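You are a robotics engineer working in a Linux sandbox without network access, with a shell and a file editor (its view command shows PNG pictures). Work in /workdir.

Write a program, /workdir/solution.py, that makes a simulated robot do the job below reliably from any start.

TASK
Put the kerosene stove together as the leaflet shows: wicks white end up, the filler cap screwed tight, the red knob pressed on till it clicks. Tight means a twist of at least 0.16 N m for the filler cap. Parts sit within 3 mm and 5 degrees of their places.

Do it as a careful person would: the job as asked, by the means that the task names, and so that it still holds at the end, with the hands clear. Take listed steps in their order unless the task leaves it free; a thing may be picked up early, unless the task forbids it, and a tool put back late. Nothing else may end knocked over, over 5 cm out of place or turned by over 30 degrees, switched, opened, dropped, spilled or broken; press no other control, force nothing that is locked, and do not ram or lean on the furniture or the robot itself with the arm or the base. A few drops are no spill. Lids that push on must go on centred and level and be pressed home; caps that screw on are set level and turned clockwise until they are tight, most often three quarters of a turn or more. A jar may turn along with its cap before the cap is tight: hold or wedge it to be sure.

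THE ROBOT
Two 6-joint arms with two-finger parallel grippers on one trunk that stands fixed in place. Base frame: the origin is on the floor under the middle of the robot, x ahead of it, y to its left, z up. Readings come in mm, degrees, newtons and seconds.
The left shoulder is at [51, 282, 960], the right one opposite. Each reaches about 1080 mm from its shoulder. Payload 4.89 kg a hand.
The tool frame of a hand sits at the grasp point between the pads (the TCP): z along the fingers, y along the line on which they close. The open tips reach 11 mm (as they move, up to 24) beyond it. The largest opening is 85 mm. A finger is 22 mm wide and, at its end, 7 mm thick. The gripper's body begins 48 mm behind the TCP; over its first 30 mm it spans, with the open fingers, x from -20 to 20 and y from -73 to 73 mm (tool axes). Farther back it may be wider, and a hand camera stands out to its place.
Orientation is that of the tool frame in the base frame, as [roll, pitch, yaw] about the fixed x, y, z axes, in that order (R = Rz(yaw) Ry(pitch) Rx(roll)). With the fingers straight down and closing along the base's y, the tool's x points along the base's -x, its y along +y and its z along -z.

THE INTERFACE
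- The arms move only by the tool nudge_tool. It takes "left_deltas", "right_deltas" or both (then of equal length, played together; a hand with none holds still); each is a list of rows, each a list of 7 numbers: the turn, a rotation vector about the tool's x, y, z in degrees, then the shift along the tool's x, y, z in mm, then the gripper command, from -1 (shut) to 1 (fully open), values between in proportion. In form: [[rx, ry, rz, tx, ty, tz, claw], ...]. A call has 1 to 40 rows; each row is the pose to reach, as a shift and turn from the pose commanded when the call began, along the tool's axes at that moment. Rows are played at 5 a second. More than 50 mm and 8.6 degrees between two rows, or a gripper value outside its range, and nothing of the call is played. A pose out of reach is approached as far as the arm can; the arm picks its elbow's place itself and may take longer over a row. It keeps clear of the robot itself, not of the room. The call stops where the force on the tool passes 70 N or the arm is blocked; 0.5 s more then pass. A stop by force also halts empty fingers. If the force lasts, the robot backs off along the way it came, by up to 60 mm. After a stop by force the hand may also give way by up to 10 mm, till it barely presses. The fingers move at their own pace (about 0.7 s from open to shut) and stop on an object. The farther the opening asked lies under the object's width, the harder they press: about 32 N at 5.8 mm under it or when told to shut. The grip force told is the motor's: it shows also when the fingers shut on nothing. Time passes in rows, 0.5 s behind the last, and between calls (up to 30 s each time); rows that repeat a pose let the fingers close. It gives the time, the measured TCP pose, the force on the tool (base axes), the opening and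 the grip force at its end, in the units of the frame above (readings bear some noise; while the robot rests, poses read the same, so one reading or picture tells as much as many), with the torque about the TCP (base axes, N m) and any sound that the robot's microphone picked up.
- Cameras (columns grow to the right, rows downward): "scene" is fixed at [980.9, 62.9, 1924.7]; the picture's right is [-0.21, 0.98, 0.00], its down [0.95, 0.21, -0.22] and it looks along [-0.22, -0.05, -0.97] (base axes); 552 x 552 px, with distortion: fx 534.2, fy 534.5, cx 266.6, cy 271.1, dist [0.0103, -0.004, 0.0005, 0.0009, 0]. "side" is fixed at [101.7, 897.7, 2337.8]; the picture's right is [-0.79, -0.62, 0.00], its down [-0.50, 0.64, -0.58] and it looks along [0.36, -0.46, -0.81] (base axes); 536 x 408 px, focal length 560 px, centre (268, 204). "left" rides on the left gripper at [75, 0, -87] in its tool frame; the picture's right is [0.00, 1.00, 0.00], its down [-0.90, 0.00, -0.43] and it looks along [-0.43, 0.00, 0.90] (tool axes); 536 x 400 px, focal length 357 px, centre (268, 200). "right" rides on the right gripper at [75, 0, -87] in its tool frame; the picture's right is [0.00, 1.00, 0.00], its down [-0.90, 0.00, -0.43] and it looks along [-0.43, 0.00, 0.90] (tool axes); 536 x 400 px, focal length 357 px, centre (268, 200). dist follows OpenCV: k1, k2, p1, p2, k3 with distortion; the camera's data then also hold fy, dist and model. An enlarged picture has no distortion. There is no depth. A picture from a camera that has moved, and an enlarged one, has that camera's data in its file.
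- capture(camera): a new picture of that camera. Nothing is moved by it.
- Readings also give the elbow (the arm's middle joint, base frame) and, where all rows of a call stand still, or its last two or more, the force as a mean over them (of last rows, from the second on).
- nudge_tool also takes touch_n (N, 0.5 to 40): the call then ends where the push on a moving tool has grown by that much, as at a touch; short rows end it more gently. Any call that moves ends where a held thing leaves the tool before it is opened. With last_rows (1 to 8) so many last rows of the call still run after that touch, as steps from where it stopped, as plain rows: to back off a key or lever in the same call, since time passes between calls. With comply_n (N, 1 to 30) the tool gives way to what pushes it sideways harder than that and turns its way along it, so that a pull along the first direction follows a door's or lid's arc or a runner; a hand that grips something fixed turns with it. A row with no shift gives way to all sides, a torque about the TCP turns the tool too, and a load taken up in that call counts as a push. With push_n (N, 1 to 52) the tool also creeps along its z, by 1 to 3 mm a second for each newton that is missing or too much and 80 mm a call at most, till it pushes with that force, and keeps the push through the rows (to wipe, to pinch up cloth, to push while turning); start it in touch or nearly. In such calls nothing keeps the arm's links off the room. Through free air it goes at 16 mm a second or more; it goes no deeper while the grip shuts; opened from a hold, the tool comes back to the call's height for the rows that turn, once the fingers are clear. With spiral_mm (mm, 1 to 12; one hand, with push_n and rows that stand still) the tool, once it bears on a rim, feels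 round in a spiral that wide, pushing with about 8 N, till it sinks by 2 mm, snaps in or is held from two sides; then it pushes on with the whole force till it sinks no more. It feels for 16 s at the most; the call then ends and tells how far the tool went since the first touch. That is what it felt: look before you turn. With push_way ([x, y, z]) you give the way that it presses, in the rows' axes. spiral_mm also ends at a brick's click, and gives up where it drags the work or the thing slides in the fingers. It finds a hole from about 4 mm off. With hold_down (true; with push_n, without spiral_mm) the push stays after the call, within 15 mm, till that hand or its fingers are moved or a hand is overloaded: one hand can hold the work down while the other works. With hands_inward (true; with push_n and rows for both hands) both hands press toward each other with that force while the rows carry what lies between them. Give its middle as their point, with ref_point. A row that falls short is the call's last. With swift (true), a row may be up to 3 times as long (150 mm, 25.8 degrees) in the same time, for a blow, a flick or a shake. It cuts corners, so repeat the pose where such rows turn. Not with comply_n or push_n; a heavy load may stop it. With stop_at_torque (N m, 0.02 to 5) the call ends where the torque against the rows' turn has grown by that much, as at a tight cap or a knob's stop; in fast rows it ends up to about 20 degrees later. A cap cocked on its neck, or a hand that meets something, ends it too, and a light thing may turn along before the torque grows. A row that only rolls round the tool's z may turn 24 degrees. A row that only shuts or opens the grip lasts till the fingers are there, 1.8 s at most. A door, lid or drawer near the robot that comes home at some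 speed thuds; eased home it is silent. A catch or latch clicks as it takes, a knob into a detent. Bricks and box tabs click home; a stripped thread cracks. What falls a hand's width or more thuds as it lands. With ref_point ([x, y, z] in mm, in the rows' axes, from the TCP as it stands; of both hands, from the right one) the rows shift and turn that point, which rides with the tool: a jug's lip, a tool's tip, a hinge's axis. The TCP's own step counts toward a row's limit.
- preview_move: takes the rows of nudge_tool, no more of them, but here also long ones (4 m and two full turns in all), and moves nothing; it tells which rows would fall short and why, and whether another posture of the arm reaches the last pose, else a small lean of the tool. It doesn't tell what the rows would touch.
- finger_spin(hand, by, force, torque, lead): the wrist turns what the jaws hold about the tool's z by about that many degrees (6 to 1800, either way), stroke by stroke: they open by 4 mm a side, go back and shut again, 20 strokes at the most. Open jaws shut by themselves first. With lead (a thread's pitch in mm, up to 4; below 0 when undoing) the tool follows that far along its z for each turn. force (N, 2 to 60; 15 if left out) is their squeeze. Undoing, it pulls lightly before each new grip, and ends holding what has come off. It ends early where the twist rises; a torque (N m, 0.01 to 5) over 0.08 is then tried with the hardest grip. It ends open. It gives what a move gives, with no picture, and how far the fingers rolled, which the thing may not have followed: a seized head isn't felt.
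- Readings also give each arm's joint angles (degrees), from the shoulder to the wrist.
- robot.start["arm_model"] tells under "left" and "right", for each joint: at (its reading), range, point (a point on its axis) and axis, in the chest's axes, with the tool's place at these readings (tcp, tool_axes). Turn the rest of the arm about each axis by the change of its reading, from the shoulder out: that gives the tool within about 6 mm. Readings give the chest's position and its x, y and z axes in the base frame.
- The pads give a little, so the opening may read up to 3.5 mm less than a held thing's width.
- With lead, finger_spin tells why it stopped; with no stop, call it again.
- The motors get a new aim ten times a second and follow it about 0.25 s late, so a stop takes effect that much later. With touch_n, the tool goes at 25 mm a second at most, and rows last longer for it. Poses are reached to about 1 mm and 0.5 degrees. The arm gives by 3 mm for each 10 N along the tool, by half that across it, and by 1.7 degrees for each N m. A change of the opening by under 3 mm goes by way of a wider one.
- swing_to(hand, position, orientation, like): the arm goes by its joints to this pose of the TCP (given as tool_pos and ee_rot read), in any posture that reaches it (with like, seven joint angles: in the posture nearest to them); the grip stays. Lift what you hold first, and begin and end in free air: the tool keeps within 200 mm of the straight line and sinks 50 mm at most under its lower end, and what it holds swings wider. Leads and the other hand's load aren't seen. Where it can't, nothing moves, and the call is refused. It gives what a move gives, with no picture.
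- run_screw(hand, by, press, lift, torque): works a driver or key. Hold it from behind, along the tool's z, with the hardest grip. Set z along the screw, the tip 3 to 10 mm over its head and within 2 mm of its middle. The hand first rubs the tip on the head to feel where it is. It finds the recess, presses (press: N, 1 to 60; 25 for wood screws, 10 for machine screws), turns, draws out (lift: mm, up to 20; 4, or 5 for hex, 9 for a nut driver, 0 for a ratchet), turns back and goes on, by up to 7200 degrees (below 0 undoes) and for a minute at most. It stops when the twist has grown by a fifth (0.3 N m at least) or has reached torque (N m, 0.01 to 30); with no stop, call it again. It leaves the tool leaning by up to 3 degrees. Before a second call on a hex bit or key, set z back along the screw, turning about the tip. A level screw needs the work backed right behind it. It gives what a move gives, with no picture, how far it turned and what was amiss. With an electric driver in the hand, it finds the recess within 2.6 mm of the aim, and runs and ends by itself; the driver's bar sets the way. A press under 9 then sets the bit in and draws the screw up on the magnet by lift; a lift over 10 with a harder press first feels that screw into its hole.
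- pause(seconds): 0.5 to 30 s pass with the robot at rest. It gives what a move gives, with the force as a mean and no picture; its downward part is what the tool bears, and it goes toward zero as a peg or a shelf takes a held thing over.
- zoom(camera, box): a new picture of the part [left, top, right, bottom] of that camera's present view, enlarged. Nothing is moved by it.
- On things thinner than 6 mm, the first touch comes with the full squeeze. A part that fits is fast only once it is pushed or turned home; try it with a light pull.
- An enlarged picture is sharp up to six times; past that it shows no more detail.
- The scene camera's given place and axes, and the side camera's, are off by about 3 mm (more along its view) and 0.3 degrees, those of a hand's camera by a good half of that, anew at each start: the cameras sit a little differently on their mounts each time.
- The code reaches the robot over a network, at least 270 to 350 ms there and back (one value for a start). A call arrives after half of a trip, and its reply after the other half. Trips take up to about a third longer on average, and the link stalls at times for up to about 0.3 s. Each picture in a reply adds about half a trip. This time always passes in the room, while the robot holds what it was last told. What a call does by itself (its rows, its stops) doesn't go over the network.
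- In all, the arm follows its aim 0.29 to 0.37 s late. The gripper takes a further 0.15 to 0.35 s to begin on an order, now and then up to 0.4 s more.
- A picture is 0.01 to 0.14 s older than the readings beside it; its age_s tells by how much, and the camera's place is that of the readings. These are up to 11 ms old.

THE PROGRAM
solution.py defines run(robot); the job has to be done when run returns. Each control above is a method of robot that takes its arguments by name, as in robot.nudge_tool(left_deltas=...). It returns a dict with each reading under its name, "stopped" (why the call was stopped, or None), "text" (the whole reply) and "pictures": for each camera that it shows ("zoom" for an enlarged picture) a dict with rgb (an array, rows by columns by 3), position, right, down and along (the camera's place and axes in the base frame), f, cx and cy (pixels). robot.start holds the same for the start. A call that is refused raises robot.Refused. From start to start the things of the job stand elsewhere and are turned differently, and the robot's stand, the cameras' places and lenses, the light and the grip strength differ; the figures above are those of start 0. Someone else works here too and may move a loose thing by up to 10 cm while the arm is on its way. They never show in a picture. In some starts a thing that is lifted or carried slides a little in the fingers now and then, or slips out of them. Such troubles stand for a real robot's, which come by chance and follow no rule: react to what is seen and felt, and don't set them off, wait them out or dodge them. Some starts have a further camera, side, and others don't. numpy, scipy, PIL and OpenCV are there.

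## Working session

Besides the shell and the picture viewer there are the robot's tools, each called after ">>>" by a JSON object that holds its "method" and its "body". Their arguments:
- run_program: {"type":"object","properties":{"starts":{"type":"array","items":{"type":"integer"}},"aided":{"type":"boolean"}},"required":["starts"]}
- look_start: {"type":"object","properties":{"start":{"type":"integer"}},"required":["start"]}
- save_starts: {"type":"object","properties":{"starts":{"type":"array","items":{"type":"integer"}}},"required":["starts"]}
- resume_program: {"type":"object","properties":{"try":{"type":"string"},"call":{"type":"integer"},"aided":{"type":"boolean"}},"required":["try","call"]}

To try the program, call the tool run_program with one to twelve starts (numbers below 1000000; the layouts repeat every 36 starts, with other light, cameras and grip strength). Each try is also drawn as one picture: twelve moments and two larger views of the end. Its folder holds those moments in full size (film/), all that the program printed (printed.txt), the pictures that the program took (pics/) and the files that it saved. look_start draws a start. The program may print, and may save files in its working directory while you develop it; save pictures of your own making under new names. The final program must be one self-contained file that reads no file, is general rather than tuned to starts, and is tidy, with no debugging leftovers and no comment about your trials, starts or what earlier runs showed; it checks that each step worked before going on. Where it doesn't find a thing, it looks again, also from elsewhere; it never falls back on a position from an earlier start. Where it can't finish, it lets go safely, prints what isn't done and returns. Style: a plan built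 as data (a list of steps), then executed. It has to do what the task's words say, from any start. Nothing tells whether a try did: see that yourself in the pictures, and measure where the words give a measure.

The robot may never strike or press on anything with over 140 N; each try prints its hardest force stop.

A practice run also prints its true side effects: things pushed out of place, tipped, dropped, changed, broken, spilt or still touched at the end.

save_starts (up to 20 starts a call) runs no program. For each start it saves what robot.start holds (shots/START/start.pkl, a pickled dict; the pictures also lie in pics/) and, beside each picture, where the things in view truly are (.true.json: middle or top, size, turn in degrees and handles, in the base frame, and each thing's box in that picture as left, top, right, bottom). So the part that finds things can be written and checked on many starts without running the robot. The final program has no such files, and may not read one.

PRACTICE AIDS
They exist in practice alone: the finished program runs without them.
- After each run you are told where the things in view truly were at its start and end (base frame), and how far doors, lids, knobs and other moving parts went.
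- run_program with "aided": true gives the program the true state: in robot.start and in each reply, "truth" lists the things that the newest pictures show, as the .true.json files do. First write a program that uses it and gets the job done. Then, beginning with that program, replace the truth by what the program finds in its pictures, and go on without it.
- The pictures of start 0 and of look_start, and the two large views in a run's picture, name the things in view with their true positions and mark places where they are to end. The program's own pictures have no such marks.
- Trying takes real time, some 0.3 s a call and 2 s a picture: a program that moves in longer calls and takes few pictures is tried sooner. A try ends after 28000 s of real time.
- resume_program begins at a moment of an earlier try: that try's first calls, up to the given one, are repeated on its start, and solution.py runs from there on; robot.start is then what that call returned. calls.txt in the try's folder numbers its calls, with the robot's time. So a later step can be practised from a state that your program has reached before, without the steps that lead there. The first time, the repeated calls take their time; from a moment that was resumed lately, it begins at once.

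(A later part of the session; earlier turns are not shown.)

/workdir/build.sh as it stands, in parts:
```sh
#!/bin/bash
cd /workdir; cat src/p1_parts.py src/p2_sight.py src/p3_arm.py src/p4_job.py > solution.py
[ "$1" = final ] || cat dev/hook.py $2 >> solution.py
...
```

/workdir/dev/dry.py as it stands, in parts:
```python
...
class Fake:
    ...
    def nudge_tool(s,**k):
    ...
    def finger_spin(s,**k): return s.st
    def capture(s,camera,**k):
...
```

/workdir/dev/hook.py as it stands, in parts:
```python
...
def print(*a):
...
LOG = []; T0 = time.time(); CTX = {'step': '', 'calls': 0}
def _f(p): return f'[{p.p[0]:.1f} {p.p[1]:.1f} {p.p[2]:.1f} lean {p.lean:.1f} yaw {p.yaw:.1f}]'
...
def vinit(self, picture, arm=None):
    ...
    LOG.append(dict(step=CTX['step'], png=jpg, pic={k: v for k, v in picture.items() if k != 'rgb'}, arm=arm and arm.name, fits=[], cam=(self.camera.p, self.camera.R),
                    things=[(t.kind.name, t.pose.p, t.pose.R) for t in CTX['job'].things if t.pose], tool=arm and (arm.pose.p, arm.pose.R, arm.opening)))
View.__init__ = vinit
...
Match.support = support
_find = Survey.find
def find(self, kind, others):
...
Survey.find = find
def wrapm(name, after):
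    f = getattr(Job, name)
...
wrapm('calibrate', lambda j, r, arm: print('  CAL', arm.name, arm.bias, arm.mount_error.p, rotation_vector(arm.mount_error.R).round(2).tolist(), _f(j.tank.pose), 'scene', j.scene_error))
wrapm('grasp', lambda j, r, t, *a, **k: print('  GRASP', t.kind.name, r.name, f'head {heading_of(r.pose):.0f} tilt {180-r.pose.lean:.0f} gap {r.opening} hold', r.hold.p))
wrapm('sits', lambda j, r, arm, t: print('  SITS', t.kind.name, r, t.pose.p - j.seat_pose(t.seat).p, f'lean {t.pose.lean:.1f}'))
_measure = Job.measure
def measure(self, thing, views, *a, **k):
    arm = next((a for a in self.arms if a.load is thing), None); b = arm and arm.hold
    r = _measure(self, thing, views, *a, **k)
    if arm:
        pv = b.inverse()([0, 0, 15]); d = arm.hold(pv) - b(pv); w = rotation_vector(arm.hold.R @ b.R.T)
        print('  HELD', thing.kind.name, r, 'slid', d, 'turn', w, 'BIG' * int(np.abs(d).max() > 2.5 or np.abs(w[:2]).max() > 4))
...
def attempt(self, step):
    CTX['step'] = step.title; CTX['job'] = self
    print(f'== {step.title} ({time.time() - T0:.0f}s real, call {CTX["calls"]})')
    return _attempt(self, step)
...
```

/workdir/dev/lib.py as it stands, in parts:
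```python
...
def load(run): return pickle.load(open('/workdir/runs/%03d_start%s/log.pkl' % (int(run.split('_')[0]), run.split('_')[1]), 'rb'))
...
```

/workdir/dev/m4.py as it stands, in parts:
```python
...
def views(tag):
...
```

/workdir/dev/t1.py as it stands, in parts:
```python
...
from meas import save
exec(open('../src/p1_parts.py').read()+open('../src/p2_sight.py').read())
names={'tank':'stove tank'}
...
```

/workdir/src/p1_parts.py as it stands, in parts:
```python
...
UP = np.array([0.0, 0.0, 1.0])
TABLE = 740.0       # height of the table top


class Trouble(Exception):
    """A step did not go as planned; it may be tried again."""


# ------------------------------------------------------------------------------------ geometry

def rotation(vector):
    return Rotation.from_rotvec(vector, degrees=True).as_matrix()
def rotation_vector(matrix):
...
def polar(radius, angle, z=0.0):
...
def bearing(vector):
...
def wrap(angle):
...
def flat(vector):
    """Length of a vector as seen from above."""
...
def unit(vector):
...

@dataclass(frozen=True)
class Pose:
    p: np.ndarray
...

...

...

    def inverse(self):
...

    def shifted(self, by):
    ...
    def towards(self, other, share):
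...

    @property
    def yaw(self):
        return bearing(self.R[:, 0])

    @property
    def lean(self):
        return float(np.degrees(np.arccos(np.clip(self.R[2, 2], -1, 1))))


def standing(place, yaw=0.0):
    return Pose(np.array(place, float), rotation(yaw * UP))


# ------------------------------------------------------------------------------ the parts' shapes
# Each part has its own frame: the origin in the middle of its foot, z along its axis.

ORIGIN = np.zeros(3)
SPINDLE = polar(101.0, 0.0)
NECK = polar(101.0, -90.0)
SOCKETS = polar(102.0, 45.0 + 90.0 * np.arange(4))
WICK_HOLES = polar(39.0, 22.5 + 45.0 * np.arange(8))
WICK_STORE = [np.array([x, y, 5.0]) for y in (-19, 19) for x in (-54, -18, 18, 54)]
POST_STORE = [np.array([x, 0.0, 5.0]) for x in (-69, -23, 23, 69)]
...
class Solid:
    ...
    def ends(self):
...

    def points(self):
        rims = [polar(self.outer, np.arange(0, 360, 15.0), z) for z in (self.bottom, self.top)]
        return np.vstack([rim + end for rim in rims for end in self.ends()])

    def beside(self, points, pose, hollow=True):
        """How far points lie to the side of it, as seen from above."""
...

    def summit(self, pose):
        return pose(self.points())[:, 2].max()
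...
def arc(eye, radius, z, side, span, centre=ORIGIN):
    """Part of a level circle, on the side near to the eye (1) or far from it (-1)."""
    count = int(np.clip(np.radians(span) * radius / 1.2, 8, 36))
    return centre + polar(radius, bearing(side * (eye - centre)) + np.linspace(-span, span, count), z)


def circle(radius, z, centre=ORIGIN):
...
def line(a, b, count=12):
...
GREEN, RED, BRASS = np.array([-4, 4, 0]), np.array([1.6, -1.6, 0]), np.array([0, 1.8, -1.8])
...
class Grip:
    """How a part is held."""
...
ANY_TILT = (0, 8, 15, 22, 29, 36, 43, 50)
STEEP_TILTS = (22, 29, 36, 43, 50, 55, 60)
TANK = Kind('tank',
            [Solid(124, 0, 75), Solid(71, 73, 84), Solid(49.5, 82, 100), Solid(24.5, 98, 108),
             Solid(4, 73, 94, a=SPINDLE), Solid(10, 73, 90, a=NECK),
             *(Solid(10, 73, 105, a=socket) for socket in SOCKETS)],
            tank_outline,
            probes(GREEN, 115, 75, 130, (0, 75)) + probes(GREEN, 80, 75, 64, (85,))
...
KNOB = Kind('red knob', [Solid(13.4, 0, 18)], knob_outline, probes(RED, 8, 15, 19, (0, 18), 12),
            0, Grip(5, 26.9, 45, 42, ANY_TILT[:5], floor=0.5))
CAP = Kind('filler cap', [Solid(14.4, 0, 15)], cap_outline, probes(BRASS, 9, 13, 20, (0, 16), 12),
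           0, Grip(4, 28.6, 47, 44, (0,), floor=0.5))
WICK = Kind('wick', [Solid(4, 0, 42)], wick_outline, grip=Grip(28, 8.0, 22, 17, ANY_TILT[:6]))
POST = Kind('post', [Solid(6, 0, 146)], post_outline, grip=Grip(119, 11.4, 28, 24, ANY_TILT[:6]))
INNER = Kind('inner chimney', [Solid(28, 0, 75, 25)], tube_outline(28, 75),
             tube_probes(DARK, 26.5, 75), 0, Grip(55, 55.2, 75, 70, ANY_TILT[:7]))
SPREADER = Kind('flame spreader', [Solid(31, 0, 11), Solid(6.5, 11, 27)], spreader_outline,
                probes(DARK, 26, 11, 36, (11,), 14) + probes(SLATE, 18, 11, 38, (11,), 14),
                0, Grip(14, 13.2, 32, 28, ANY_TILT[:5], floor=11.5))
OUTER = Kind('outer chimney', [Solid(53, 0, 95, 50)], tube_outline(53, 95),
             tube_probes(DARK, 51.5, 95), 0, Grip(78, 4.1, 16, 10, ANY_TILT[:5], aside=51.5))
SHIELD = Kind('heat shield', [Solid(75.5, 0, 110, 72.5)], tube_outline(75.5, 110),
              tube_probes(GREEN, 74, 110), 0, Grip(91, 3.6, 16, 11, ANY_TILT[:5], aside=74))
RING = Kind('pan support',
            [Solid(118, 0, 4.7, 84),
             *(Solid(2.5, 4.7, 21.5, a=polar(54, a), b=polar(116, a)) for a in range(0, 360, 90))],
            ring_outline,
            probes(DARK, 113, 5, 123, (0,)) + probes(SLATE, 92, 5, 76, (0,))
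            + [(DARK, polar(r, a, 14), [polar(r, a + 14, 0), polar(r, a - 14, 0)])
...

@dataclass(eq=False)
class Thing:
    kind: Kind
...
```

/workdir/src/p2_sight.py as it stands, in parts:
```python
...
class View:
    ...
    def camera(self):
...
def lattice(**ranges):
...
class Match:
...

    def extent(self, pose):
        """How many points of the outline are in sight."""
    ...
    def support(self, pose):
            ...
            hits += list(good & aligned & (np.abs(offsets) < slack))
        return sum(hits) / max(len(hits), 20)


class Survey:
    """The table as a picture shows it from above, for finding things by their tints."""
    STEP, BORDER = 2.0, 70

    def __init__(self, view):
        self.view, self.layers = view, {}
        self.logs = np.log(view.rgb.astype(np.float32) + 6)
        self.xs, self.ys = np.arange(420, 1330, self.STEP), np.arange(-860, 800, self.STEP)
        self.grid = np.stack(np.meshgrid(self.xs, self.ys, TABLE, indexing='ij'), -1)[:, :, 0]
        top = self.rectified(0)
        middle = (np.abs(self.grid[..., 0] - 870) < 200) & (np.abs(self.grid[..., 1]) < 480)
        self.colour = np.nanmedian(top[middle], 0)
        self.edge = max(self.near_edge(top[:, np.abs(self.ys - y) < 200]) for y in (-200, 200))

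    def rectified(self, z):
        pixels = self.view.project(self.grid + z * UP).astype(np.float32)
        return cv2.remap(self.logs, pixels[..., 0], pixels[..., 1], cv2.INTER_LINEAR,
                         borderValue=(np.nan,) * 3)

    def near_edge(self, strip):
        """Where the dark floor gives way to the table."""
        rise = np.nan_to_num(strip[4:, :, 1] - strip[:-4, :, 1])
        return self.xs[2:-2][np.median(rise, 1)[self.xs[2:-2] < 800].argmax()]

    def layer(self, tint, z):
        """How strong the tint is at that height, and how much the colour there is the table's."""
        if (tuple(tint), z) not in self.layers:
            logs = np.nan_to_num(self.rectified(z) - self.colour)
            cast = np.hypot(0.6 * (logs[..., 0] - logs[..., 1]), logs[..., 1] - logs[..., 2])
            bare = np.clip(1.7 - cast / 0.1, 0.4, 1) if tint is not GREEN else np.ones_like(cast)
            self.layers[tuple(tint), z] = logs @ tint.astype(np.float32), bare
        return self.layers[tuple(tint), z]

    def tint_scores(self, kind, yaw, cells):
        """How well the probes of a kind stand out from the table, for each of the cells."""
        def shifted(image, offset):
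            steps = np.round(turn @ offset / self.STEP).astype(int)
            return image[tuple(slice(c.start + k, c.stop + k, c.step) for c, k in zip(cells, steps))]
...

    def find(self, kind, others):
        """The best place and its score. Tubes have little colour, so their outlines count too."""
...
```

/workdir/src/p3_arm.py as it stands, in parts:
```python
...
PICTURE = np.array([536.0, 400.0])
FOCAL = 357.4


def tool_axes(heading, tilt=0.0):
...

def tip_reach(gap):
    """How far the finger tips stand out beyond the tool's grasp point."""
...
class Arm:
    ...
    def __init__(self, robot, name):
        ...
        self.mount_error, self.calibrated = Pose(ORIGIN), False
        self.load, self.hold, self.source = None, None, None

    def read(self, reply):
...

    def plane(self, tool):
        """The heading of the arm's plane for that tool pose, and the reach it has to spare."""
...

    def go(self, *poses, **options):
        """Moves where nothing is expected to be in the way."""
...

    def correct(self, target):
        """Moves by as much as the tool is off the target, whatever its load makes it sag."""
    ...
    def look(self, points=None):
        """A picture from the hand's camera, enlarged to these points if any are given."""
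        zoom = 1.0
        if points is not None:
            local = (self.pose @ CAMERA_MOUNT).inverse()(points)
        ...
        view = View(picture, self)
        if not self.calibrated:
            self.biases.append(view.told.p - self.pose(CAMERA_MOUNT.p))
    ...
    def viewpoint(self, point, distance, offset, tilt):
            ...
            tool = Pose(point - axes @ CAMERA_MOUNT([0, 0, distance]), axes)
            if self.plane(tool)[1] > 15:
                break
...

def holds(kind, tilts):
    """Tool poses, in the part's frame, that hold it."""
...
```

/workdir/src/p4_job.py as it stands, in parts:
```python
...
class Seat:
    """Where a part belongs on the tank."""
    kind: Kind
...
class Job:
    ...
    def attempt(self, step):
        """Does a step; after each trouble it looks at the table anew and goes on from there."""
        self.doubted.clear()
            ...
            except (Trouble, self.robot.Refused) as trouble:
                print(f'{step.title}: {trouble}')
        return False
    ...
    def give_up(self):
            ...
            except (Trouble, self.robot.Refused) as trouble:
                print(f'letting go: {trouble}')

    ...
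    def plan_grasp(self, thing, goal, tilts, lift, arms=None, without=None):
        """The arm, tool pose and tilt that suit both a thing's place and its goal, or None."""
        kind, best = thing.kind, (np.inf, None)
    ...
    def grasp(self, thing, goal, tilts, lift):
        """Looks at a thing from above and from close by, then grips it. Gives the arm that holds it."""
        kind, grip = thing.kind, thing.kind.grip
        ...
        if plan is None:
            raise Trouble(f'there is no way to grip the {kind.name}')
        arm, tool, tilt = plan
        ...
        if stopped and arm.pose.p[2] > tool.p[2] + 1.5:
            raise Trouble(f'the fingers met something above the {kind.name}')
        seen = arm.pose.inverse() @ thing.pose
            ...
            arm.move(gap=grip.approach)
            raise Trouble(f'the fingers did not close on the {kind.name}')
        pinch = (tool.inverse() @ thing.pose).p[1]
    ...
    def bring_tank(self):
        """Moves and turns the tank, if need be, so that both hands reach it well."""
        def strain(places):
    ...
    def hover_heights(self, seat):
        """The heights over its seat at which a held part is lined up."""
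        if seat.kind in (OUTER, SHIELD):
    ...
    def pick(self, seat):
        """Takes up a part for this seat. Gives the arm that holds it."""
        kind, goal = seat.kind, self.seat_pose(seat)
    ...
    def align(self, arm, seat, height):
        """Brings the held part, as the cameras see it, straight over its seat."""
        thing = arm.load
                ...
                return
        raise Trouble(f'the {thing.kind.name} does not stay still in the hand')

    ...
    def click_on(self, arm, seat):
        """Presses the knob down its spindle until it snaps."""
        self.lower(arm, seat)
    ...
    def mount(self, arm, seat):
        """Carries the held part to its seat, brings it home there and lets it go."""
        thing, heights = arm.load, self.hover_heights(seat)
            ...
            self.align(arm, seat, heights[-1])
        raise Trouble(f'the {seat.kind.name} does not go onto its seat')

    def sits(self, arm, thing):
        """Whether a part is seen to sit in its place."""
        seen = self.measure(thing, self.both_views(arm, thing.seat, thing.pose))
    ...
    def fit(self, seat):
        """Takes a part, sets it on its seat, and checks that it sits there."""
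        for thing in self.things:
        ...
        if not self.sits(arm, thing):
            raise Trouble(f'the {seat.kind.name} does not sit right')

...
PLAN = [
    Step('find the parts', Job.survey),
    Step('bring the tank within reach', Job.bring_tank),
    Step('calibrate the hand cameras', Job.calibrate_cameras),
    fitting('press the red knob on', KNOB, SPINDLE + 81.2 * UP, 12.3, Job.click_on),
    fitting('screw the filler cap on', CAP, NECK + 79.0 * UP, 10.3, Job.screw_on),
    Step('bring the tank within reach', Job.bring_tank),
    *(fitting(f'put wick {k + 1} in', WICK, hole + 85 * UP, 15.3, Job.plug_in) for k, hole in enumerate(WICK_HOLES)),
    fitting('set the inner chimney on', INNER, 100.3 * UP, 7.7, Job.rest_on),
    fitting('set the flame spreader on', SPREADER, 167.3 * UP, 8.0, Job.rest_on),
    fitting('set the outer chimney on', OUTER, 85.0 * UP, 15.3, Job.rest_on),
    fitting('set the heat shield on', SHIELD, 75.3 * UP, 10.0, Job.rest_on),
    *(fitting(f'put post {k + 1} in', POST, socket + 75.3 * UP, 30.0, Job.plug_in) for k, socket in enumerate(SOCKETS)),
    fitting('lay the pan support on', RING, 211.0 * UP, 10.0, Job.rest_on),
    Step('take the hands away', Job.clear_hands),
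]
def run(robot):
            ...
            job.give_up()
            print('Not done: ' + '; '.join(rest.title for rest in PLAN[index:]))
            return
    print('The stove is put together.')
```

```bash
cd /workdir && mkdir -p old && cp -r src old/src_v1 && cp dev/hook.py old/hook_v1.py && python - <<'EOF'
import re
p='src/p1_parts.py'; s=open(p).read()
def rep(a,b,cnt=1):
    global s
    assert s.count(a)>=1,a
    s=s.replace(a,b) if cnt==0 else s.replace(a,b,cnt)
rep('''    """A step did not go as planned; it may be tried again."""
''','''    """A step did not go as planned; it may be tried again."""


class Missing(Exception):
    """A thing is found by none of the cameras."""
''')
rep('''@dataclass(frozen=True)
class Pose:''','''def from_line(points, a, b):
    """How far points lie from the line a-b, as seen from above."""
    span = (b - a)[:2]
    share = np.clip((points - a)[..., :2] @ span / max(span @ span, 1e-6), 0, 1)
    return flat(points - a - share[..., None] * (b - a))


@dataclass(frozen=True)
class Pose:''')
rep('''    return Pose(np.array(place, float), rotation(yaw * UP))
''','''    return Pose(np.array(place, float), rotation(yaw * UP))


def on_table(pose):
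    return standing([*pose.p[:2], TABLE], pose.yaw)
''')
a=s.index('    def beside(self, points, pose, hollow=True):'); b=s.index('    def summit(')
s=s[:a]+'''    def beside(self, points, pose):
        """How far points lie to the side of it, as seen from above."""
        return from_line(points, *pose(self.ends() + [[0, 0, self.bottom], [0, 0, self.top]])) - self.outer

    def clearance(self, points):
        """How far points, given in its frame, are from it. Room beyond its ends counts threefold."""
        radius, z = from_line(points, *self.ends()), points[:, 2]
        return np.max([radius - self.outer, self.inner - radius, 3 * (z - self.top), 3 * (self.bottom - z)], 0)

'''+s[b:]
rep('''    """Part of a level circle, on the side near to the eye (1) or far from it (-1)."""
    count = int(np.clip(np.radians(span) * radius / 1.2, 8, 36))
    return centre + polar(radius, bearing(side * (eye - centre)) + np.linspace(-span, span, count), z)
''','''    """Part of a level circle: near to an eye above it (1) or far from it (-1); from below, the reverse."""
    count = int(np.clip(np.radians(span) * radius / 1.2, 8, 36))
    middle = bearing((eye - centre) * (side if eye[2] > z else -side))
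    return centre + polar(radius, middle + np.linspace(-span, span, count), z)
''')
rep('''    def points(self):
        return np.vstack([solid.points() for solid in self.solids])
''','''    @property
    def size(self):
        return max(self.radius, self.height / 2)

    @property
    def middle(self):
        return self.height / 2 * UP

    def points(self):
        return np.vstack([solid.points() for solid in self.solids])

    def turned(self, pose, turn):
        """The pose after a turn about the part's middle."""
        return Pose(pose(self.middle) - turn @ pose.R @ self.middle, turn @ pose.R)

    def lying(self, place, heading):
        """The pose in which it lies on that place with its top towards the heading."""
        upright = standing(place + self.radius * UP - self.middle, heading)
        return self.turned(upright, rotation(polar(90.0, heading + 90)))
''')
rep('''STEEP_TILTS = (22, 29, 36, 43, 50, 55, 60)
''','''ROD_TILTS = (0, 8, 15, 22, 29, 36, 43, -43, 50, -50, 57, -57)
ALL_TILTS = (0, *(side * tilt for tilt in (15, 22, 29, 36, 43, 50, 57, 75, 90) for side in (1, -1)))
''')
rep("grip=Grip(28, 8.0, 22, 17, ANY_TILT[:6])","grip=Grip(28, 8.0, 22, 17, ROD_TILTS)")
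rep("grip=Grip(119, 11.4, 28, 24, ANY_TILT[:6])","grip=Grip(119, 11.4, 28, 24, ROD_TILTS)")
a=s.index('@dataclass(eq=False)\nclass Thing')
s=s[:a].rstrip('\n')+'''
RODS, TUBES = (WICK, POST), (INNER, OUTER, SHIELD)


class Thing:
    """A part or a block, and what is known of its whereabouts."""

    def __init__(self, kind, place=None, on=None):
        self.kind = kind
        self.on = on                # the block, the tank or the arm that bears it; None if it is loose
        self.place = place          # its pose in the frame of what bears it
        self.lost = place is None
        self.source = None          # what bore it, and where, before it was last gripped
        self.seat = None            # the seat that it was picked for

    @property
    def pose(self):
        return self.on.pose @ self.place if self.on else self.place

    @property
    def held(self):
        return self.on is not None and not isinstance(self.on, Thing)

    @property
    def known(self):
        return not self.lost and (self.on is None or self.held or self.on.known)

    @property
    def stands(self):
        """Whether it stands flat on the table."""
        return self.on is None and self.place.lean < 4 and abs(self.place.p[2] - TABLE) < 3

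    @property
    def middle(self):
        return self.pose(self.kind.middle)

    def points(self):
        return self.pose(self.kind.points())

    def note(self, pose, on):
        self.on, self.place = on, on.pose.inverse() @ pose if on else pose

    def room(self, points):
        """How far points lie from its footprint."""
        return self.kind.solids[0].beside(points, self.pose)

    def covers(self, eye, points, margin):
        inward = self.pose.inverse()
        eye, points = inward(eye), inward(points)
        return np.any([solid.covers(eye, points, margin) for solid in self.kind.solids], 0)
'''
open(p,'w').write(s)

p='src/p2_sight.py'; s=open(p).read()
rep('''    def extent(self, pose):''','''    def merit(self, pose, tolerance):
        return self.scores(pose, lattice(), pose.p, tolerance)[0]

    def roam(self, poses):
        """The best that a random search, narrowing in rounds, makes of any of the poses."""
        kind, random = self.kind, np.random.default_rng(0)
        turn = np.degrees(1 / max(kind.size, 30))
        for spread, keep in ((8.0, 16), (4.0, 8), (2.0, 4), (1.0, 1)):
            motions = np.vstack([np.zeros(6), random.normal(0, spread * np.repeat([1, turn], 3), (3000, 6))])
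            tolerance = 0.4 + spread / 4
            poses = [self.search([pose], motions, pose(kind.middle), tolerance) for pose in poses]
            poses = sorted(poses, key=lambda pose: -self.merit(pose, tolerance))[:keep]
        return poses[0]

    def tint(self, tint, points):
        """How strong a tint is at these points, summed over the views."""
        return sum(np.median(np.log(view.at(view.tones, view.project(points))) @ tint) for view in self.views)

    def extent(self, pose):''')
a=s.index('    def find(self, kind, others):')
s=s[:a]+'''    def guesses(self, kind, others):
        """Likely places for such a thing, the best first. Tubes have little colour, so outlines count too."""
        found = list(self.candidates(kind, others, 30 if kind is INNER else 8 if kind in TUBES else 2))
        if kind in TUBES:
            match = Match(kind, [self.view])
            found = [(score, match.search([pose], lattice(x=(32, 2), y=(32, 2)), pose.p, 1.5))
                     for score, pose in found]
            found = [(min(score + 0.3, match.merit(pose, 1.5)), pose) for score, pose in found
                     if all(other.room(pose.p) > 0.7 * kind.radius for other in others)]
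        return [pose for score, pose in sorted(found, key=lambda entry: -entry[0])[:5] if score > 0.45]
'''
rep("self.xs, self.ys = np.arange(420, 1330, self.STEP)","self.xs, self.ys = np.arange(420, 1320, self.STEP)")
open(p,'w').write(s)

p='src/p3_arm.py'; s=open(p).read()
rep("        self.load, self.hold, self.source = None, None, None\n","        self.load, self.reply = None, None\n")
a=s.index('    def plane(self, tool):'); b=s.index('    def go(self')
s=s[:a]+'''    def wrist(self, tool):
        """For a tool pose: the heading of the arm's plane, and where the two wrist joints lie."""
        outer = tool([0, 0, -242])
        offset = np.degrees(np.arcsin(min(134 / flat(outer - self.base), 1)))
        heading = bearing(outer - self.base) + self.side * offset
        return heading, outer - 100 * unit(np.cross(tool.R[:, 2], polar(1.0, heading + 90))), outer

    def spare(self, tool):
        """How much of its reach the arm has left with that tool pose."""
        heading, inner, _ = self.wrist(tool)
        return 817 - np.hypot((inner - self.base) @ polar(1.0, heading), inner[2] - self.base[2])

    def twist(self, tool):
        """How far the last joint is turned from its middle with that tool pose."""
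        heading, inner, outer = self.wrist(tool)
        joint = np.degrees(np.arccos(np.clip(unit(inner - outer) @ tool.R[:, 0], -1, 1)))
        return max(joint, abs(heading_of(tool) - heading))

    def wrist_points(self, tool):
        """Points on the underside of the wrist."""
        heading, inner, outer = self.wrist(tool)
        centres = np.array([outer, inner, inner + polar(110.0 * self.side, heading + 90)])
        return np.vstack([centres[:, None] + circle(radius, z) for radius, z in ((15, -55), (50, -30))]).reshape(-1, 3)

    def raised(self, tool, level):
        """The tool pose lifted to that level, or as near to it as the arm reaches."""
        lifts = np.linspace(max(level - tool.p[2], 0), 0, 16)
        return tool.shifted(next((z for z in lifts if self.spare(tool.shifted(z * UP)) > 5), 0) * UP)

    def move(self, *poses, gap=None, step=35.0, rest=1, **guards):
        """Goes through the poses in straight lines. Tells why it stopped early, if it did."""
        self.gap = self.gap if gap is None else gap
        path, setbacks = [self.aim], 0
        for pose in poses:
            start = path[-1]
            count = int(np.ceil(strides(start, pose, step)))
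            path += [start.towards(pose, (k + 1) / count) for k in range(count)]
        path = path[1:] + [path[-1]] * max(rest, len(path) == 1)
        while path:
            stopped = self.play(path[:40], guards)
            if not stopped:
                path = path[40:]
            elif setbacks < 2 and ('left the tool' in stopped or stopped == FELL_SHORT):
                # Word of a slip may come a call late, and a hand that fell short may yet get there.
                path, setbacks = path[np.argmin([strides(self.aim, pose, step) for pose in path]):], setbacks + 1
            else:
                return stopped
        return None

    def play(self, path, guards):
        steps = [self.aim.inverse() @ pose for pose in path]
        rows = [[*map(float, rotation_vector(step.R)), *map(float, step.p), self.gap / 42.5 - 1]
                for step in steps]
        self.reply = self.read(self.robot.nudge_tool(**{f'{self.name}_deltas': rows}, **guards))
        travelled, stopped = np.linalg.norm(path[-1].p - self.aim.p), self.reply['stopped']
        if not stopped and 'push_n' not in guards and flat(self.pose.p - path[-1].p) > 8:
            stopped, self.aim = FELL_SHORT, path[-1].towards(self.pose, 0.7)
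        elif stopped and list(guards) == ['touch_n'] and 'left the tool' not in stopped:
            way = path[-1].p - self.aim.p
            share = np.clip((self.pose.p - self.aim.p) @ way / max(way @ way, 1e-6), 0, 1)
            self.aim = self.aim.towards(path[-1], share)
        elif stopped or 'push_n' in guards:
            self.aim = self.pose
        elif travelled > 20 and np.linalg.norm(self.force) < 1.8:
            self.aim = path[-1].towards(self.pose, 0.3)
        else:
            self.aim = path[-1]
        if self.load and self.opening < 0.5 * self.load.kind.grip.width:
            thing = self.release()
            thing.lost = True
            raise Trouble(f'the {thing.kind.name} slipped out of the fingers')
        return stopped

    def release(self):
        """Notes that the load is no longer in the hand."""
        thing, self.load = self.load, None
        thing.note(thing.pose, None)
        return thing

'''+s[b:]
rep("FOCAL = 357.4\n","FOCAL = 357.4\nFELL_SHORT = 'it fell short of its aim'\n")
rep('''def tip_reach(gap):''','''def strides(start, goal, step):
    """How many rows it takes from one tool pose to another, at so many mm a row."""
    return max(np.linalg.norm(goal.p - start.p) / step, np.linalg.norm(rotation_vector(start.R.T @ goal.R)) / 7.5)


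def zoom_box(pixels, size, limit):
    """The part of a picture to enlarge so that it shows these pixels; None if that gains little."""
    low, high = np.clip([pixels.min(0) - 10, pixels.max(0) + 10], 0, size)
    zoom = min(limit, (size / np.maximum(high - low, 1)).min())
    corner = np.clip((low + high - size / zoom) / 2, 0, size - size / zoom)
    return [int(v) for v in (*corner, *(corner + size / zoom))] if zoom > 1.2 else None


def photograph(robot, camera, box=None):
    if box:
        return robot.zoom(camera=camera, box=box)['pictures']['zoom']
    return robot.capture(camera=camera)['pictures'][camera]


def tip_reach(gap):''')
a=s.index('        zoom = 1.0\n'); b=s.index('        if not self.calibrated:')
s=s[:a]+'''        box = None
        if points is not None:
            local = (self.pose @ CAMERA_MOUNT).inverse()(points)
            box = zoom_box(PICTURE / 2 + FOCAL * local[:, :2] / np.maximum(local[:, 2:], 30), PICTURE, 4)
        view = View(photograph(self.robot, self.name, box), self)
'''+s[b:]
rep("if self.plane(tool)[1] > 15:","if self.spare(tool) > 15:")
a=s.index('def holds(kind, tilts):')
s=s[:a]+'''def holds(thing, tilts):
    """Tool poses, in the part's frame, that hold it."""
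    kind, grip = thing.kind, thing.kind.grip
    for tilt in tilts:
        sine, cosine = np.sin(np.radians(abs(tilt))), np.cos(np.radians(tilt))
        ahead, height = grip.ahead, max(grip.tips, grip.floor + 1 + 11 * sine)
        if grip.aside:
            # A wall is pinched only so deep that the links behind the pads pass over its rim.
            depth = min(kind.height - height, 42 * cosine - 20 * sine - 3)
            if depth < 3:
                continue
            ahead, height = (depth + 11 * sine) * sine / cosine / 2, kind.height - depth
        elif lies(thing.pose):
            # The corners of the pads stay above what it lies on.
            ahead = min(ahead, kind.radius - 0.8 - 11 * cosine)
        axes = tool_axes(0, tilt)
        for aside in {grip.aside, -grip.aside}:
            tips = np.array([ahead if tilt >= 0 else -ahead, aside, height])
            yield tilt, Pose(tips - tip_reach(grip.width) * axes[:, 2], axes)


def lies(pose):
    return pose.lean > 70


def way_off(pose):
    """The direction in which the fingers come off a part in that pose."""
    return unit(UP + pose.R[:, 2]) if pose.lean > 20 else UP


def equals(kind, pose):
    """The poses of a part that differ only by a turn that does not matter to a grip or a seat."""
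    first = bearing(pose.R[2]) if pose.lean > 10 and not kind.symmetry else 0
    return [pose @ standing(ORIGIN, first + yaw) for yaw in range(0, 360, 90 if kind is RING else 10)]


class Clutter:
    """What the hand has to keep clear of. A wall may stand beyond the outermost things."""

    def __init__(self, things):
        self.solids = [(thing, thing.pose, solid, solid.summit(thing.pose))
                       for thing in things for solid in thing.kind.solids]
        self.wall = max([530] + [abs(thing.pose.p[1]) + thing.kind.radius + 50 for thing in things])

    def crowding(self, arm, tool, gap, target):
        """A cost for all that the hand comes near to; only the pads may be at the target."""
        pads, others = (tool(points) for points in hand_points(gap))
        others = np.vstack([others, arm.wrist_points(tool)])
        whole = np.vstack([pads, others])
        rooms = [3 * (others[:, 2].min() - TABLE), self.wall - np.abs(whole[:, 1]).max()]
        for thing, pose, solid, top in self.solids:
            points = others if thing is target else whole
            points = points[points[:, 2] < top + 4]
            if len(points):
                rooms.append(solid.clearance(pose.inverse()(points)).min())
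        rooms = np.array(rooms)
        return (1.5 * np.maximum(10 - rooms, 0) + 60 * (rooms < 1)).sum()

    def headroom(self, points, margin):
        """How far these points have to rise to pass over everything within the margin."""
        needs = [TABLE + 12 - points[:, 2].min()]
        for _, pose, solid, top in self.solids:
            low = points[points[:, 2] < top + 150]
            over = low[solid.beside(low, pose) < margin]
            if len(over):
                needs.append(top + 14 - over[:, 2].min())
        return max(needs)

    def best_tool(self, arm, frames, hold, gap, target, lift):
        """Of these equal poses of a part, the one that the arm holds best: (cost, tool pose)."""
        options = []
        for tool in (frame @ hold for frame in frames):
            if tool.lean > 118 and abs(heading_of(tool)) < 165:
                spare, twist = min(arm.spare(tool), arm.spare(tool.shifted(lift * UP))), arm.twist(tool)
                if spare > 3 and twist < 150:
                    strain = 0.08 * twist + 0.3 * max(twist - 60, 0) + 0.4 * max(25 - spare, 0)
                    options.append((strain + 300 * max(abs(tool.R[2, 1]) - 0.09, 0), tool))
        best = (np.inf, None)
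        for cost, tool in sorted(options, key=lambda option: option[0]):
            if cost < best[0]:
                best = min(best, (cost + self.crowding(arm, tool, gap, target), tool), key=lambda o: o[0])
        return best
'''
open(p,'w').write(s)
EOF
grep -n "plane\|hold\b" src/p3_arm.py | head -20
```

```text
103:        """For a tool pose: the heading of the arm's plane, and where the two wrist joints lie."""
228:    """Tool poses, in the part's frame, that hold it."""
295:    def best_tool(self, arm, frames, hold, gap, target, lift):
298:        for tool in (frame @ hold for frame in frames):
```

```bash
cd /workdir && sed -i 's/stopped, self.aim = FELL_SHORT, path\[-1\].towards(self.pose, 0.7)/stopped, self.aim = FELL_SHORT, self.pose/' src/p3_arm.py && rm src/p4_job.py && cat > src/p4_bench.py <<'EOF'

# ------------------------------------------------------------------------- knowing what is where

class Bench:
    """The arms and the things on the table: getting about among them, and seeing where they are."""
    LOOSE = (TANK, SHIELD, RING, WICK_BLOCK, POST_BLOCK, KNOB, CAP, SPREADER, OUTER, INNER)
    STORES = {WICK_BLOCK: (WICK, WICK_STORE), POST_BLOCK: (POST, POST_STORE)}

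    def __init__(self, robot):
        self.robot = robot
        self.arms = [Arm(robot, 'left'), Arm(robot, 'right')]
        self.whole_scene = View(robot.start['pictures']['scene'])
        self.edge, self.scene_error, self.doubted = None, np.zeros(3), set()
        self.things = [Thing(kind) for kind in self.LOOSE]
        self.tank = self.things[0]
        for block in self.things[:]:
            kind, places = self.STORES.get(block.kind, (None, []))
            self.things += [Thing(kind, standing(place), block) for place in places]

    def other(self, arm):
        return self.arms[arm is self.arms[0]]

    def nearest_arm(self, point):
        return min(self.arms, key=lambda arm: flat(point - arm.base))

    def placed(self, but=None):
        """The things whose place is known and that are not in a hand."""
        return [thing for thing in self.things if thing.known
                and not any(each.held or each is but for each in filter(None, (thing, thing.on)))]

    def seat_pose(self, seat):
        return self.tank.pose @ standing(seat.place)

    # -- getting about

    def travel(self, arm, goal, gap=None):
        """Goes up and across until it is over the goal, high over all that stands near the way."""
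        other, start, gap = self.other(arm), arm.aim, gap or arm.gap
        count = 2 + int(max(strides(start, goal, 30), abs(heading_of(goal) - heading_of(start)) / 7))
        way = [between(start, goal, share) for share in np.linspace(0, 1, count)]
        hand = line(ORIGIN, -240 * UP, 3)
        room = cdist(np.vstack([pose(hand) for pose in way[count // 2:]])[:, :2], other.pose(hand)[:, :2]).min()
        if room < 175 or arm.side * (goal.p[1] - other.pose.p[1]) < 100:
            self.park(other)
        points = np.vstack(hand_points(round(arm.opening if arm.load else max(gap, arm.gap))))
        if arm.load:
            points = np.vstack([points, arm.load.place(arm.load.kind.points())])
        clutter = Clutter(self.placed())
        level = max(pose.p[2] + clutter.headroom(pose(points), 120) for pose in way)
        if any(thing.lost for thing in self.things):
            level = max(level, TABLE + 280)
        way = [arm.raised(pose, level) for pose in way]
        if any(clutter.headroom(pose(points), 6) > 11 for pose in way[2:-2]):
            raise Trouble(f'the {arm.name} hand does not reach high enough')
        if way[0].p[2] > start.p[2] + 2:
            arm.go(way[0], step=30, rest=0)
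        arm.go(*way[1:], gap=gap, step=32 if arm.load else 48)

    def descend(self, arm, goal):
        """Comes down slowly, ready to stop at a touch."""
        if np.linalg.norm(goal.p - arm.aim.p) > 1:
            arm.go(goal, step=5, touch_n=4)

    def park(self, arm):
        if flat(arm.aim.p - arm.parking().p) > 20:
            self.travel(arm, arm.parking())

    def clear_hands(self):
        for arm in self.arms:
            self.park(arm)

    def watch(self, arm):
        """Takes the idle hand to where its camera sees the stove from the side, clear of the other."""
        other = self.other(arm)
        busy = np.vstack([other.pose(np.vstack(hand_points(round(other.opening)))), other.wrist_points(other.pose)])
        busy = np.vstack([busy + z * UP for z in (0, -60, -120)])
        for distance in range(450, 800, 50):
            axes = tool_axes(-60 * arm.side, 33)
            goal = Pose(self.tank.pose.p + 150 * UP - axes @ CAMERA_MOUNT([0, 0, distance]), axes)
            if cdist(busy, goal(hand_points(85)[0])).min() > 50:
                break
        if np.linalg.norm(arm.aim.p - goal.p) > 25:
            self.travel(arm, goal, gap=85)
        self.confirm(self.tank, [self.look(arm, self.tank.points())])

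    # -- taking pictures

    def look(self, arm, points=None):
        view = arm.look(points)
        view.hide(self.other(arm).bodies())
        return view

    def look_down(self, points, offset=0, tilt=-15):
        """A picture of these points, taken from high up by the nearer hand."""
        middle = points.mean(0)
        arm, inward = self.nearest_arm(middle), 50 * np.sign(middle[1]) * (abs(middle[1]) > 280)
        self.travel(arm, arm.viewpoint(middle, 380, offset + inward, tilt), gap=85)
        return self.look(arm, points)

    def look_from_afar(self, points=None):
        """A picture from the fixed camera, enlarged to these points if any are given."""
        self.clear_hands()
        box = None if points is None else zoom_box(self.whole_scene.project(points), self.whole_scene.size, 6)
        view = View(photograph(self.robot, 'scene', box))
        view.told = view.told.shifted(-self.scene_error)
        return view

    # -- measuring

    def match(self, thing, views):
        others = [other for other in self.things
                  if other.known and other is not thing and flat(other.pose.p - thing.pose.p) < 400]
        return Match(thing.kind, views, others)

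    def measure(self, thing, views, reach=12, needed=0.45):
        """Notes where exactly a thing is. Tells whether it was seen."""
        match, pose = self.match(thing, views), thing.pose
        if thing.held:
            pose = match.fit_free(pose, thing.on.pose([0, 0, 15]), thing.on.pose)
        elif thing.on is self.tank:
            pose = match.fit_free(pose, pose.p)
        elif thing.on:
            pose = match.fit_stored(pose)
        elif thing.stands:
            pose = match.fit_standing(on_table(pose), reach)
        else:
            pose = match.fit_free(pose, thing.middle)
        seen = match.support(pose) > needed
        if seen:
            thing.note(pose, thing.on)
        return seen

    def confirm(self, thing, views):
        if not self.measure(thing, views):
            thing.lost = not thing.held
            raise Trouble(f'the {thing.kind.name} is not where it was expected')

    def check_neighbours(self, target, view):
        """Makes sure that nothing near the target has been moved, as far as the picture shows."""
        for thing in self.placed(but=target.on or target):
            if thing.stands and thing not in self.doubted and thing.room(target.pose.p) < 220:
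                match = self.match(thing, [view])
                if match.extent(thing.pose) > 30 and match.support(match.fit_standing(thing.pose, 9)) < 0.35:
                    self.doubted.add(thing)
                    raise Trouble(f'the {thing.kind.name} seems to have been moved')

    def calibrate(self, arm):
        """Finds how the hand's camera sits on its mount, from several views of the tank."""
        first, matches, poses = not any(each.calibrated for each in self.arms), [], []
        self.park(self.other(arm))
        for height, *stand in ((100, 300, 0, 0), (100, 215, -50, 0), (100, 195, 0, 25), (100, 215, 50, 0),
                               (150, 450, -60 * arm.side - bearing(self.tank.pose.p - arm.base), 33)):
            self.travel(arm, arm.viewpoint(self.tank.pose.p + height * UP, *stand), gap=85)
            match = self.match(self.tank, [self.look(arm, self.tank.pose(circle(124, 100)))])
            pose = match.fit_standing(poses[0] if poses else self.tank.pose, 9 if poses else 27)
            poses.append(match.refine(pose, (3, 3, 3, 0.5, 0.5, 2), pose.p + 100 * UP))
            matches.append(match)
            if match.support(poses[-1]) < 0.5:
                self.tank.lost = True
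                raise Trouble('the tank is not where it was expected')
        start, amounts = on_table(poses[0]), np.zeros(9)

        def apply(x):
            arm.mount_error = Pose(3 * x[:3], rotation(0.3 * x[3:6]))
            return moved(start, np.array([*(10 * x[6:8]), 0, 0, 0, 2 * x[8]]), start.p)

        for reach in (1.0, 0.8, 0.6):
            sightings = [seen for match, pose in zip(matches, poses) for seen in match.sightings(pose, reach)]
            amounts = least_squares(lambda x: np.append(Match.misses(apply(x), sightings), 0.7 * x),
                                    amounts, loss='soft_l1' if reach == 1 else 'cauchy', f_scale=0.4).x
            poses = [apply(amounts)] * len(matches)
        if min(match.support(poses[0]) for match in matches) < 0.6:
            arm.mount_error = Pose(ORIGIN)
            raise Trouble('the views of the tank do not agree')
        arm.calibrated = True
        if first:
            self.scene_error = self.tank.pose.p - poses[0].p
            for thing in self.placed():
                if thing.on is None:
                    thing.place = thing.place.shifted(-self.scene_error)
        self.tank.place = poses[0]

    def calibrate_cameras(self):
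        for arm in self.arms:
            if not arm.calibrated:
                self.calibrate(arm)

    # -- finding

    def is_at(self, thing, on, place, look):
        """Tells whether the views that look gives show a thing at that place, and notes it if so."""
        before = thing.on, thing.place
        thing.on, thing.place, thing.lost = on, place, False
        if not self.measure(thing, look(thing.points()), needed=0.55):
            thing.on, thing.place, thing.lost = *before, True
        return not thing.lost

    def survey(self):
        """Checks in the fixed camera all that should stand on the table, and seeks what is missing."""
        def look(points):
            return [self.look_from_afar(np.vstack([points - 15, points + 15]))]

        survey = Survey(self.look_from_afar())
        self.edge = survey.edge
        loose = [thing for thing in self.things if thing.kind in self.LOOSE and (thing.lost or thing.stands)]
        for thing in loose:
            if thing.place:
                self.is_at(thing, None, on_table(thing.pose), look)
        for thing in loose:
            if thing.lost:
                before = thing.place
                for pose in survey.guesses(thing.kind, [other for other in self.placed() if other.on is None]):
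                    if before and any(other.on is thing for other in self.things):
                        pose = self.keep_turn(thing.kind, pose, before)
                    if self.is_at(thing, None, pose, look):
                        break
        for thing in self.things:
            if thing.lost:
                self.seek(thing)

    @staticmethod
    def keep_turn(kind, pose, before):
        """Of the poses that look alike from afar, the one nearest to how a thing was turned before."""
        step = min(kind.symmetry, 90 if kind is TANK else 360)
        return pose @ standing(ORIGIN, step * round(wrap(before.yaw - pose.yaw) / step))

    def close_views(self, points):
        stands = ((0, -15), (-45, 10), (45, 10)) if all(arm.calibrated for arm in self.arms) else ((0, -15),)
        return [self.look_down(np.vstack([points - 25, points + 25]), *stand) for stand in stands]

    def seek(self, thing):
        """Finds a lost thing: where it came from, on its seat, or else however and wherever it lies."""
        def unaware(points):
            thing.lost = True
            views = self.close_views(points)
            thing.lost = False
            return views

        near = thing.pose.p if thing.place else self.edge * np.array([1.0, 0, 0]) + [250, 0, 0]
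        places = [thing.source] if thing.source else [(thing.on, thing.place)] if thing.place else []
        if thing.seat and flat(self.seat_pose(thing.seat).p - near) < 60:
            places.append((self.tank, standing(thing.seat.place)))
        if any(self.is_at(thing, on, place, unaware) for on, place in places):
            return
        tiles = [np.array([x, y, TABLE]) for x in np.arange(self.edge + 55, 1200, TILE) for y in np.arange(-600, 601, TILE)]
        tiles.sort(key=lambda tile: flat(tile - near))
        rounds = [(self.look_from_afar, tiles[:9]), (self.look_down, tiles[:9]), (self.look_from_afar, tiles[9:25]),
                  (self.look_from_afar, tiles[25:]), (self.look_down, tiles[9:25])]
        for look, some in rounds:
            leads = sorted((self.lead(thing, look, tile) for tile in some), key=lambda lead: -lead[0])
            if any(score > 0.3 and self.follow(thing, pose, eye) for score, pose, eye in leads[:3]):
                return
        raise Missing(f'the {thing.kind.name} is not found')

    def lead(self, thing, look, tile):
        """What looks most like a thing in this tile of the table: its score, its pose and the eye."""
        kind, reach = thing.kind, TILE / 2 + thing.kind.size
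        view = look(tile + np.vstack([circle(1.3 * reach, z) for z in (0, 90)]))
        match, eye, step = Match(kind, [view]), view.camera.p, np.degrees(4 / kind.size)
        alike = [other for other in self.placed() if abs(other.kind.radius - kind.radius) < 2.5]
        best = (0.0, None, eye)
        for place in (tile, tile + 75 * UP):
            motions = lattice(x=(TILE / 2 + 4, 2), y=(TILE / 2 + 4, 2))
            for other in alike:
                motions = motions[~other.covers(eye, eye + 1.5 * (place + motions[:, :3] - eye), 3)]
            poses = [standing(place, yaw) for yaw in np.arange(0, kind.symmetry or 1, step)]
            if not kind.symmetry:
                poses += [kind.lying(place, heading) for heading in np.arange(0, 180, min(step, 15))]
            pose = match.search(poses, motions, place, 1.2)
            best = max(best, (match.merit(pose, 1.2), pose, eye), key=lambda lead: lead[0])
        return best

    def follow(self, thing, pose, eye):
        """Tells whether a lead, which may be off along the ray from its eye, is the thing itself."""
        kind, middle = thing.kind, pose(thing.kind.middle)
        ray = (middle - eye) / (middle - eye)[2]
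        poses = [pose.shifted(z * ray) for z in np.arange(0, 130, 15.0) + TABLE - pose(kind.points())[:, 2].min()]
        views = self.close_views(np.vstack([each(kind.points()) for each in (poses[0], poses[-1])]))
        pitches = (0, -20, 20, -40, 40, -60, 60) if lies(pose) else (0,)
        match = Match(kind, views, [other for other in self.placed() if flat(other.pose.p - middle) < 400])
        pose = match.roam([kind.turned(each, rotation(pitch * pose.R[:, 1])) for each in poses for pitch in pitches])
        pose = match.right_way_round(pose)
        if match.support(pose) < 0.6 or pose(kind.points())[:, 2].min() < TABLE - 4:
            return False
        thing.on, thing.place, thing.lost = None, pose, False
        return True
EOF
python - <<'EOF'
p='/workdir/src/p2_sight.py'; s=open(p).read()
s=s.replace('''        return sum(hits) / max(len(hits), 20)

''','''        return sum(hits) / max(len(hits), 20)

    def fit_standing(self, pose, reach):
        """Fits a thing that stands flat on the table, up to so far from where it is expected."""
        turn = 4 if self.kind.symmetry else 0
        pose = self.search([pose], lattice(x=(reach, 1.5), y=(reach, 1.5), rz=(turn, 1)), pose.p, 1.0)
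        return self.refine(pose, (3, 3, 0, 0, 0, turn / 2), pose.p)

    def fit_stored(self, pose):
        """Fits a wick or a post that leans in its hole."""
        lean = np.degrees(6 / self.kind.height)
        pose = self.search([pose], lattice(rx=(lean, lean / 8), ry=(lean, lean / 8)), pose.p, 0.7)
        return self.refine(pose, (0.5, 0.5, 0, 2, 2, 0), pose.p, (1.2, 0.6))

    def polish(self, pose, pivot):
        return self.refine(pose, (3, 3, 3, 3, 3, 2 * bool(self.kind.symmetry)), pivot, (1.5, 0.8, 0.5))

    def fit_free(self, pose, pivot, tool=None):
        """Fits all freedoms of a part. If it is not near the pose, it may have slid in the tool."""
        lean = np.degrees(1.5 / max(self.kind.height, self.kind.radius, 30))
        searches = [([pose], lattice()),
                    ([pose], lattice(x=(3, 1.5), y=(3, 1.5), z=(12, 1.5), rx=(5 * lean, lean), ry=(5 * lean, lean)))]
        if tool:
            swings = [moved(pose, np.r_[0, 0, 0, angle * tool.R[:, 1]], pivot)
                      for angle in np.arange(-30, 30, 1.5 * lean)]
            slides = lattice(x=(12, 1.5), z=(21, 1.5))[:, :3] @ tool.R.T
            searches.append((swings, np.hstack([slides, 0 * slides])))
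        best = (-1.0, pose)
        for (poses, motions), enough in zip(searches, (0.72, 0.6, 0)):
            fit = self.polish(self.search(poses, motions, pivot, 1.0), pivot)
            best = max(best, (self.support(fit), fit), key=lambda entry: entry[0])
            if best[0] > enough:
                break
        return best[1]

    def right_way_round(self, pose):
        """Fits a part both ways round, and tells which end is its top."""
        kind = self.kind

        def likelihood(option):
            if kind is WICK:
                return self.tint(BRASS, option(line(3 * UP, 10 * UP))) - self.tint(BRASS, option(line(32 * UP, 39 * UP)))
            if kind in TUBES:
                return option.R[2, 2] - 0.3 * option.R[0, 2]
            return self.support(option) + 0.1 * option.R[2, 2]

        options = (pose, kind.turned(pose, rotation(180 * pose.R[:, 1])))
        return max((self.polish(option, option(kind.middle)) for option in options), key=likelihood)

''')
open(p,'w').write(s)
p='/workdir/src/p1_parts.py'; s=open(p).read()
s=s.replace("TABLE = 740.0       # height of the table top\n","TABLE = 740.0       # height of the table top\nTILE = 120.0        # side of the squares in which the table is searched for a lost thing\n")
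open(p,'w').write(s)
EOF
cat > src/p5_job.py <<'EOF'


# -------------------------------------------------------------------------------------- the job

@dataclass(frozen=True, eq=False)
class Seat:
    """Where a part belongs on the tank."""
    kind: Kind
    place: np.ndarray           # of its foot, in the tank's frame
    entry: float                # how much higher its foot meets the seat's edge
    fasten: Callable            # brings it home from there, and tells whether it got there


class Job(Bench):
    TRIES = 7

    def attempt(self, step):
        """Does a step; after each trouble it looks at the table anew and goes on from there."""
        self.doubted.clear()
        for tries in range(self.TRIES):
            try:
                if tries:
                    self.empty_hands()
                    self.survey()
                step.action(self, *step.arguments)
                return True
            except (Trouble, Missing, self.robot.Refused) as trouble:
                print(f'{step.title}: {trouble}')
                if isinstance(trouble, Missing):
                    break
        return False

    def empty_hands(self):
        """Puts what is held back where it came from."""
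        for arm in self.arms:
            if arm.load is self.tank:
                self.set_down(arm)
            elif arm.load:
                self.put(arm, *arm.load.source)

    def give_up(self):
        for action in (self.empty_hands, self.empty_hands, self.clear_hands):
            try:
                action()
            except (Trouble, self.robot.Refused) as trouble:
                print(f'letting go: {trouble}')

    # -- taking things up and putting them down

    def plan_grasp(self, thing, goal, tilts, lift, arms=None):
        """The arm, tool pose and tilt that suit both a thing's place and its goal, or None."""
        kind, grip, best = thing.kind, thing.kind.grip, (np.inf, None)
        clutter, at_goal = Clutter(self.placed()), Clutter(self.placed(but=thing))
        for arm in arms or self.arms:
            for tilt, hold in holds(thing, tilts):
                cost, frames = 0.3 * abs(tilt) + 0.02 * flat(thing.pose.p - arm.base), equals(kind, thing.pose)
                if cost > best[0]:
                    break
                if kind is TANK:
                    carry = goal @ thing.pose.inverse()
                    frames = [frame for frame in frames
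                              if clutter.best_tool(arm, [carry @ frame], hold, grip.release, thing, lift)[1]]
                else:
                    above = max(thing.pose.p[2] + lift - goal.p[2], 0)
                    cost += at_goal.best_tool(arm, equals(kind, goal), hold, grip.release, thing, above)[0]
                more, tool = clutter.best_tool(arm, frames, hold, grip.approach, thing, min(lift, 130))
                if cost + more < best[0]:
                    best = cost + more, (arm, tool, tilt)
        return best[1] if best[0] < 130 else None

    def grasp(self, thing, goal, tilts, lift):
        """Looks at a thing from above and from close by, then grips it. Gives the arm that holds it."""
        kind, grip = thing.kind, thing.kind.grip
        plan = self.plan_grasp(thing, goal, tilts, lift)
        if plan is None:
            raise Trouble(f'there is no way to grip the {kind.name}')
        arm, tool, tilt = plan
        hover = (max(kind.height - grip.tips, 0) + 22) * way_off(thing.pose)
        self.travel(arm, tool.shifted(hover), gap=grip.approach)
        for _ in range(2):
            low = arm.aim.p[2] < tool.p[2] + hover[2] + 10
            view = self.look(arm)
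            for each in filter(None, (thing.on, thing)):
                if self.match(each, [view]).extent(each.pose) > 20 or (low and each is thing):
                    self.confirm(each, [view])
            self.check_neighbours(thing, view)
            tool = (self.plan_grasp(thing, goal, [tilt], lift, [arm]) or plan)[1]
            if abs(heading_of(tool) - heading_of(arm.aim)) > 12 or flat(tool.p + hover - arm.aim.p) > 15:
                self.travel(arm, tool.shifted(hover))
            self.descend(arm, tool.shifted(hover))
            if low:
                break
        stopped = arm.move(tool.shifted(hover - 12 * unit(hover)), tool, step=5, touch_n=4)
        if stopped and np.linalg.norm(arm.pose.p - tool.p) > (4 if lies(thing.pose) else 2):
            arm.go(tool.shifted(hover), step=12)
            raise Trouble(f'the fingers met something above the {kind.name}')
        if kind in RODS and lies(thing.pose) and (stopped or arm.rise(-6, step=1, rest=0, touch_n=2)):
            arm.aim = Pose(arm.pose.p + 0.3 * UP, arm.aim.R)
            arm.move()
        seen = arm.pose.inverse() @ thing.pose
        arm.move(gap=0, rest=2)
        if not -2 < arm.opening - grip.width < 3 + 0.05 * abs(tilt):
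            arm.move(gap=grip.approach, rest=2)
            arm.go(tool.shifted(hover), step=12)
            raise Trouble(f'the fingers did not close on the {kind.name}')
        pinch = (tool.inverse() @ thing.pose).p[1]
        arm.load, thing.source = thing, (thing.on, thing.place)
        thing.on, thing.place = arm, Pose(np.array([seen.p[0], pinch, seen.p[2]]), seen.R)
        return arm

    def draw_out(self, arm):
        """Lifts what was just gripped clear of the hole that it may stand in."""
        arm.go(arm.aim.shifted(32 * UP), step=6, rest=0)

    def tool_for(self, arm, pose, lift):
        """The best tool pose that has the held part in that pose."""
        thing = arm.load
        tool = Clutter(self.placed()).best_tool(arm, equals(thing.kind, pose), thing.place.inverse(),
                                                thing.kind.grip.release, thing, lift)[1]
        if tool is None:
            raise Trouble(f'the place for the {thing.kind.name} is out of reach')
        return tool

    def height_over(self, arm, pose):
        return arm.load.pose.p[2] - pose.p[2]

    def lower(self, arm, pose, force=3.0):
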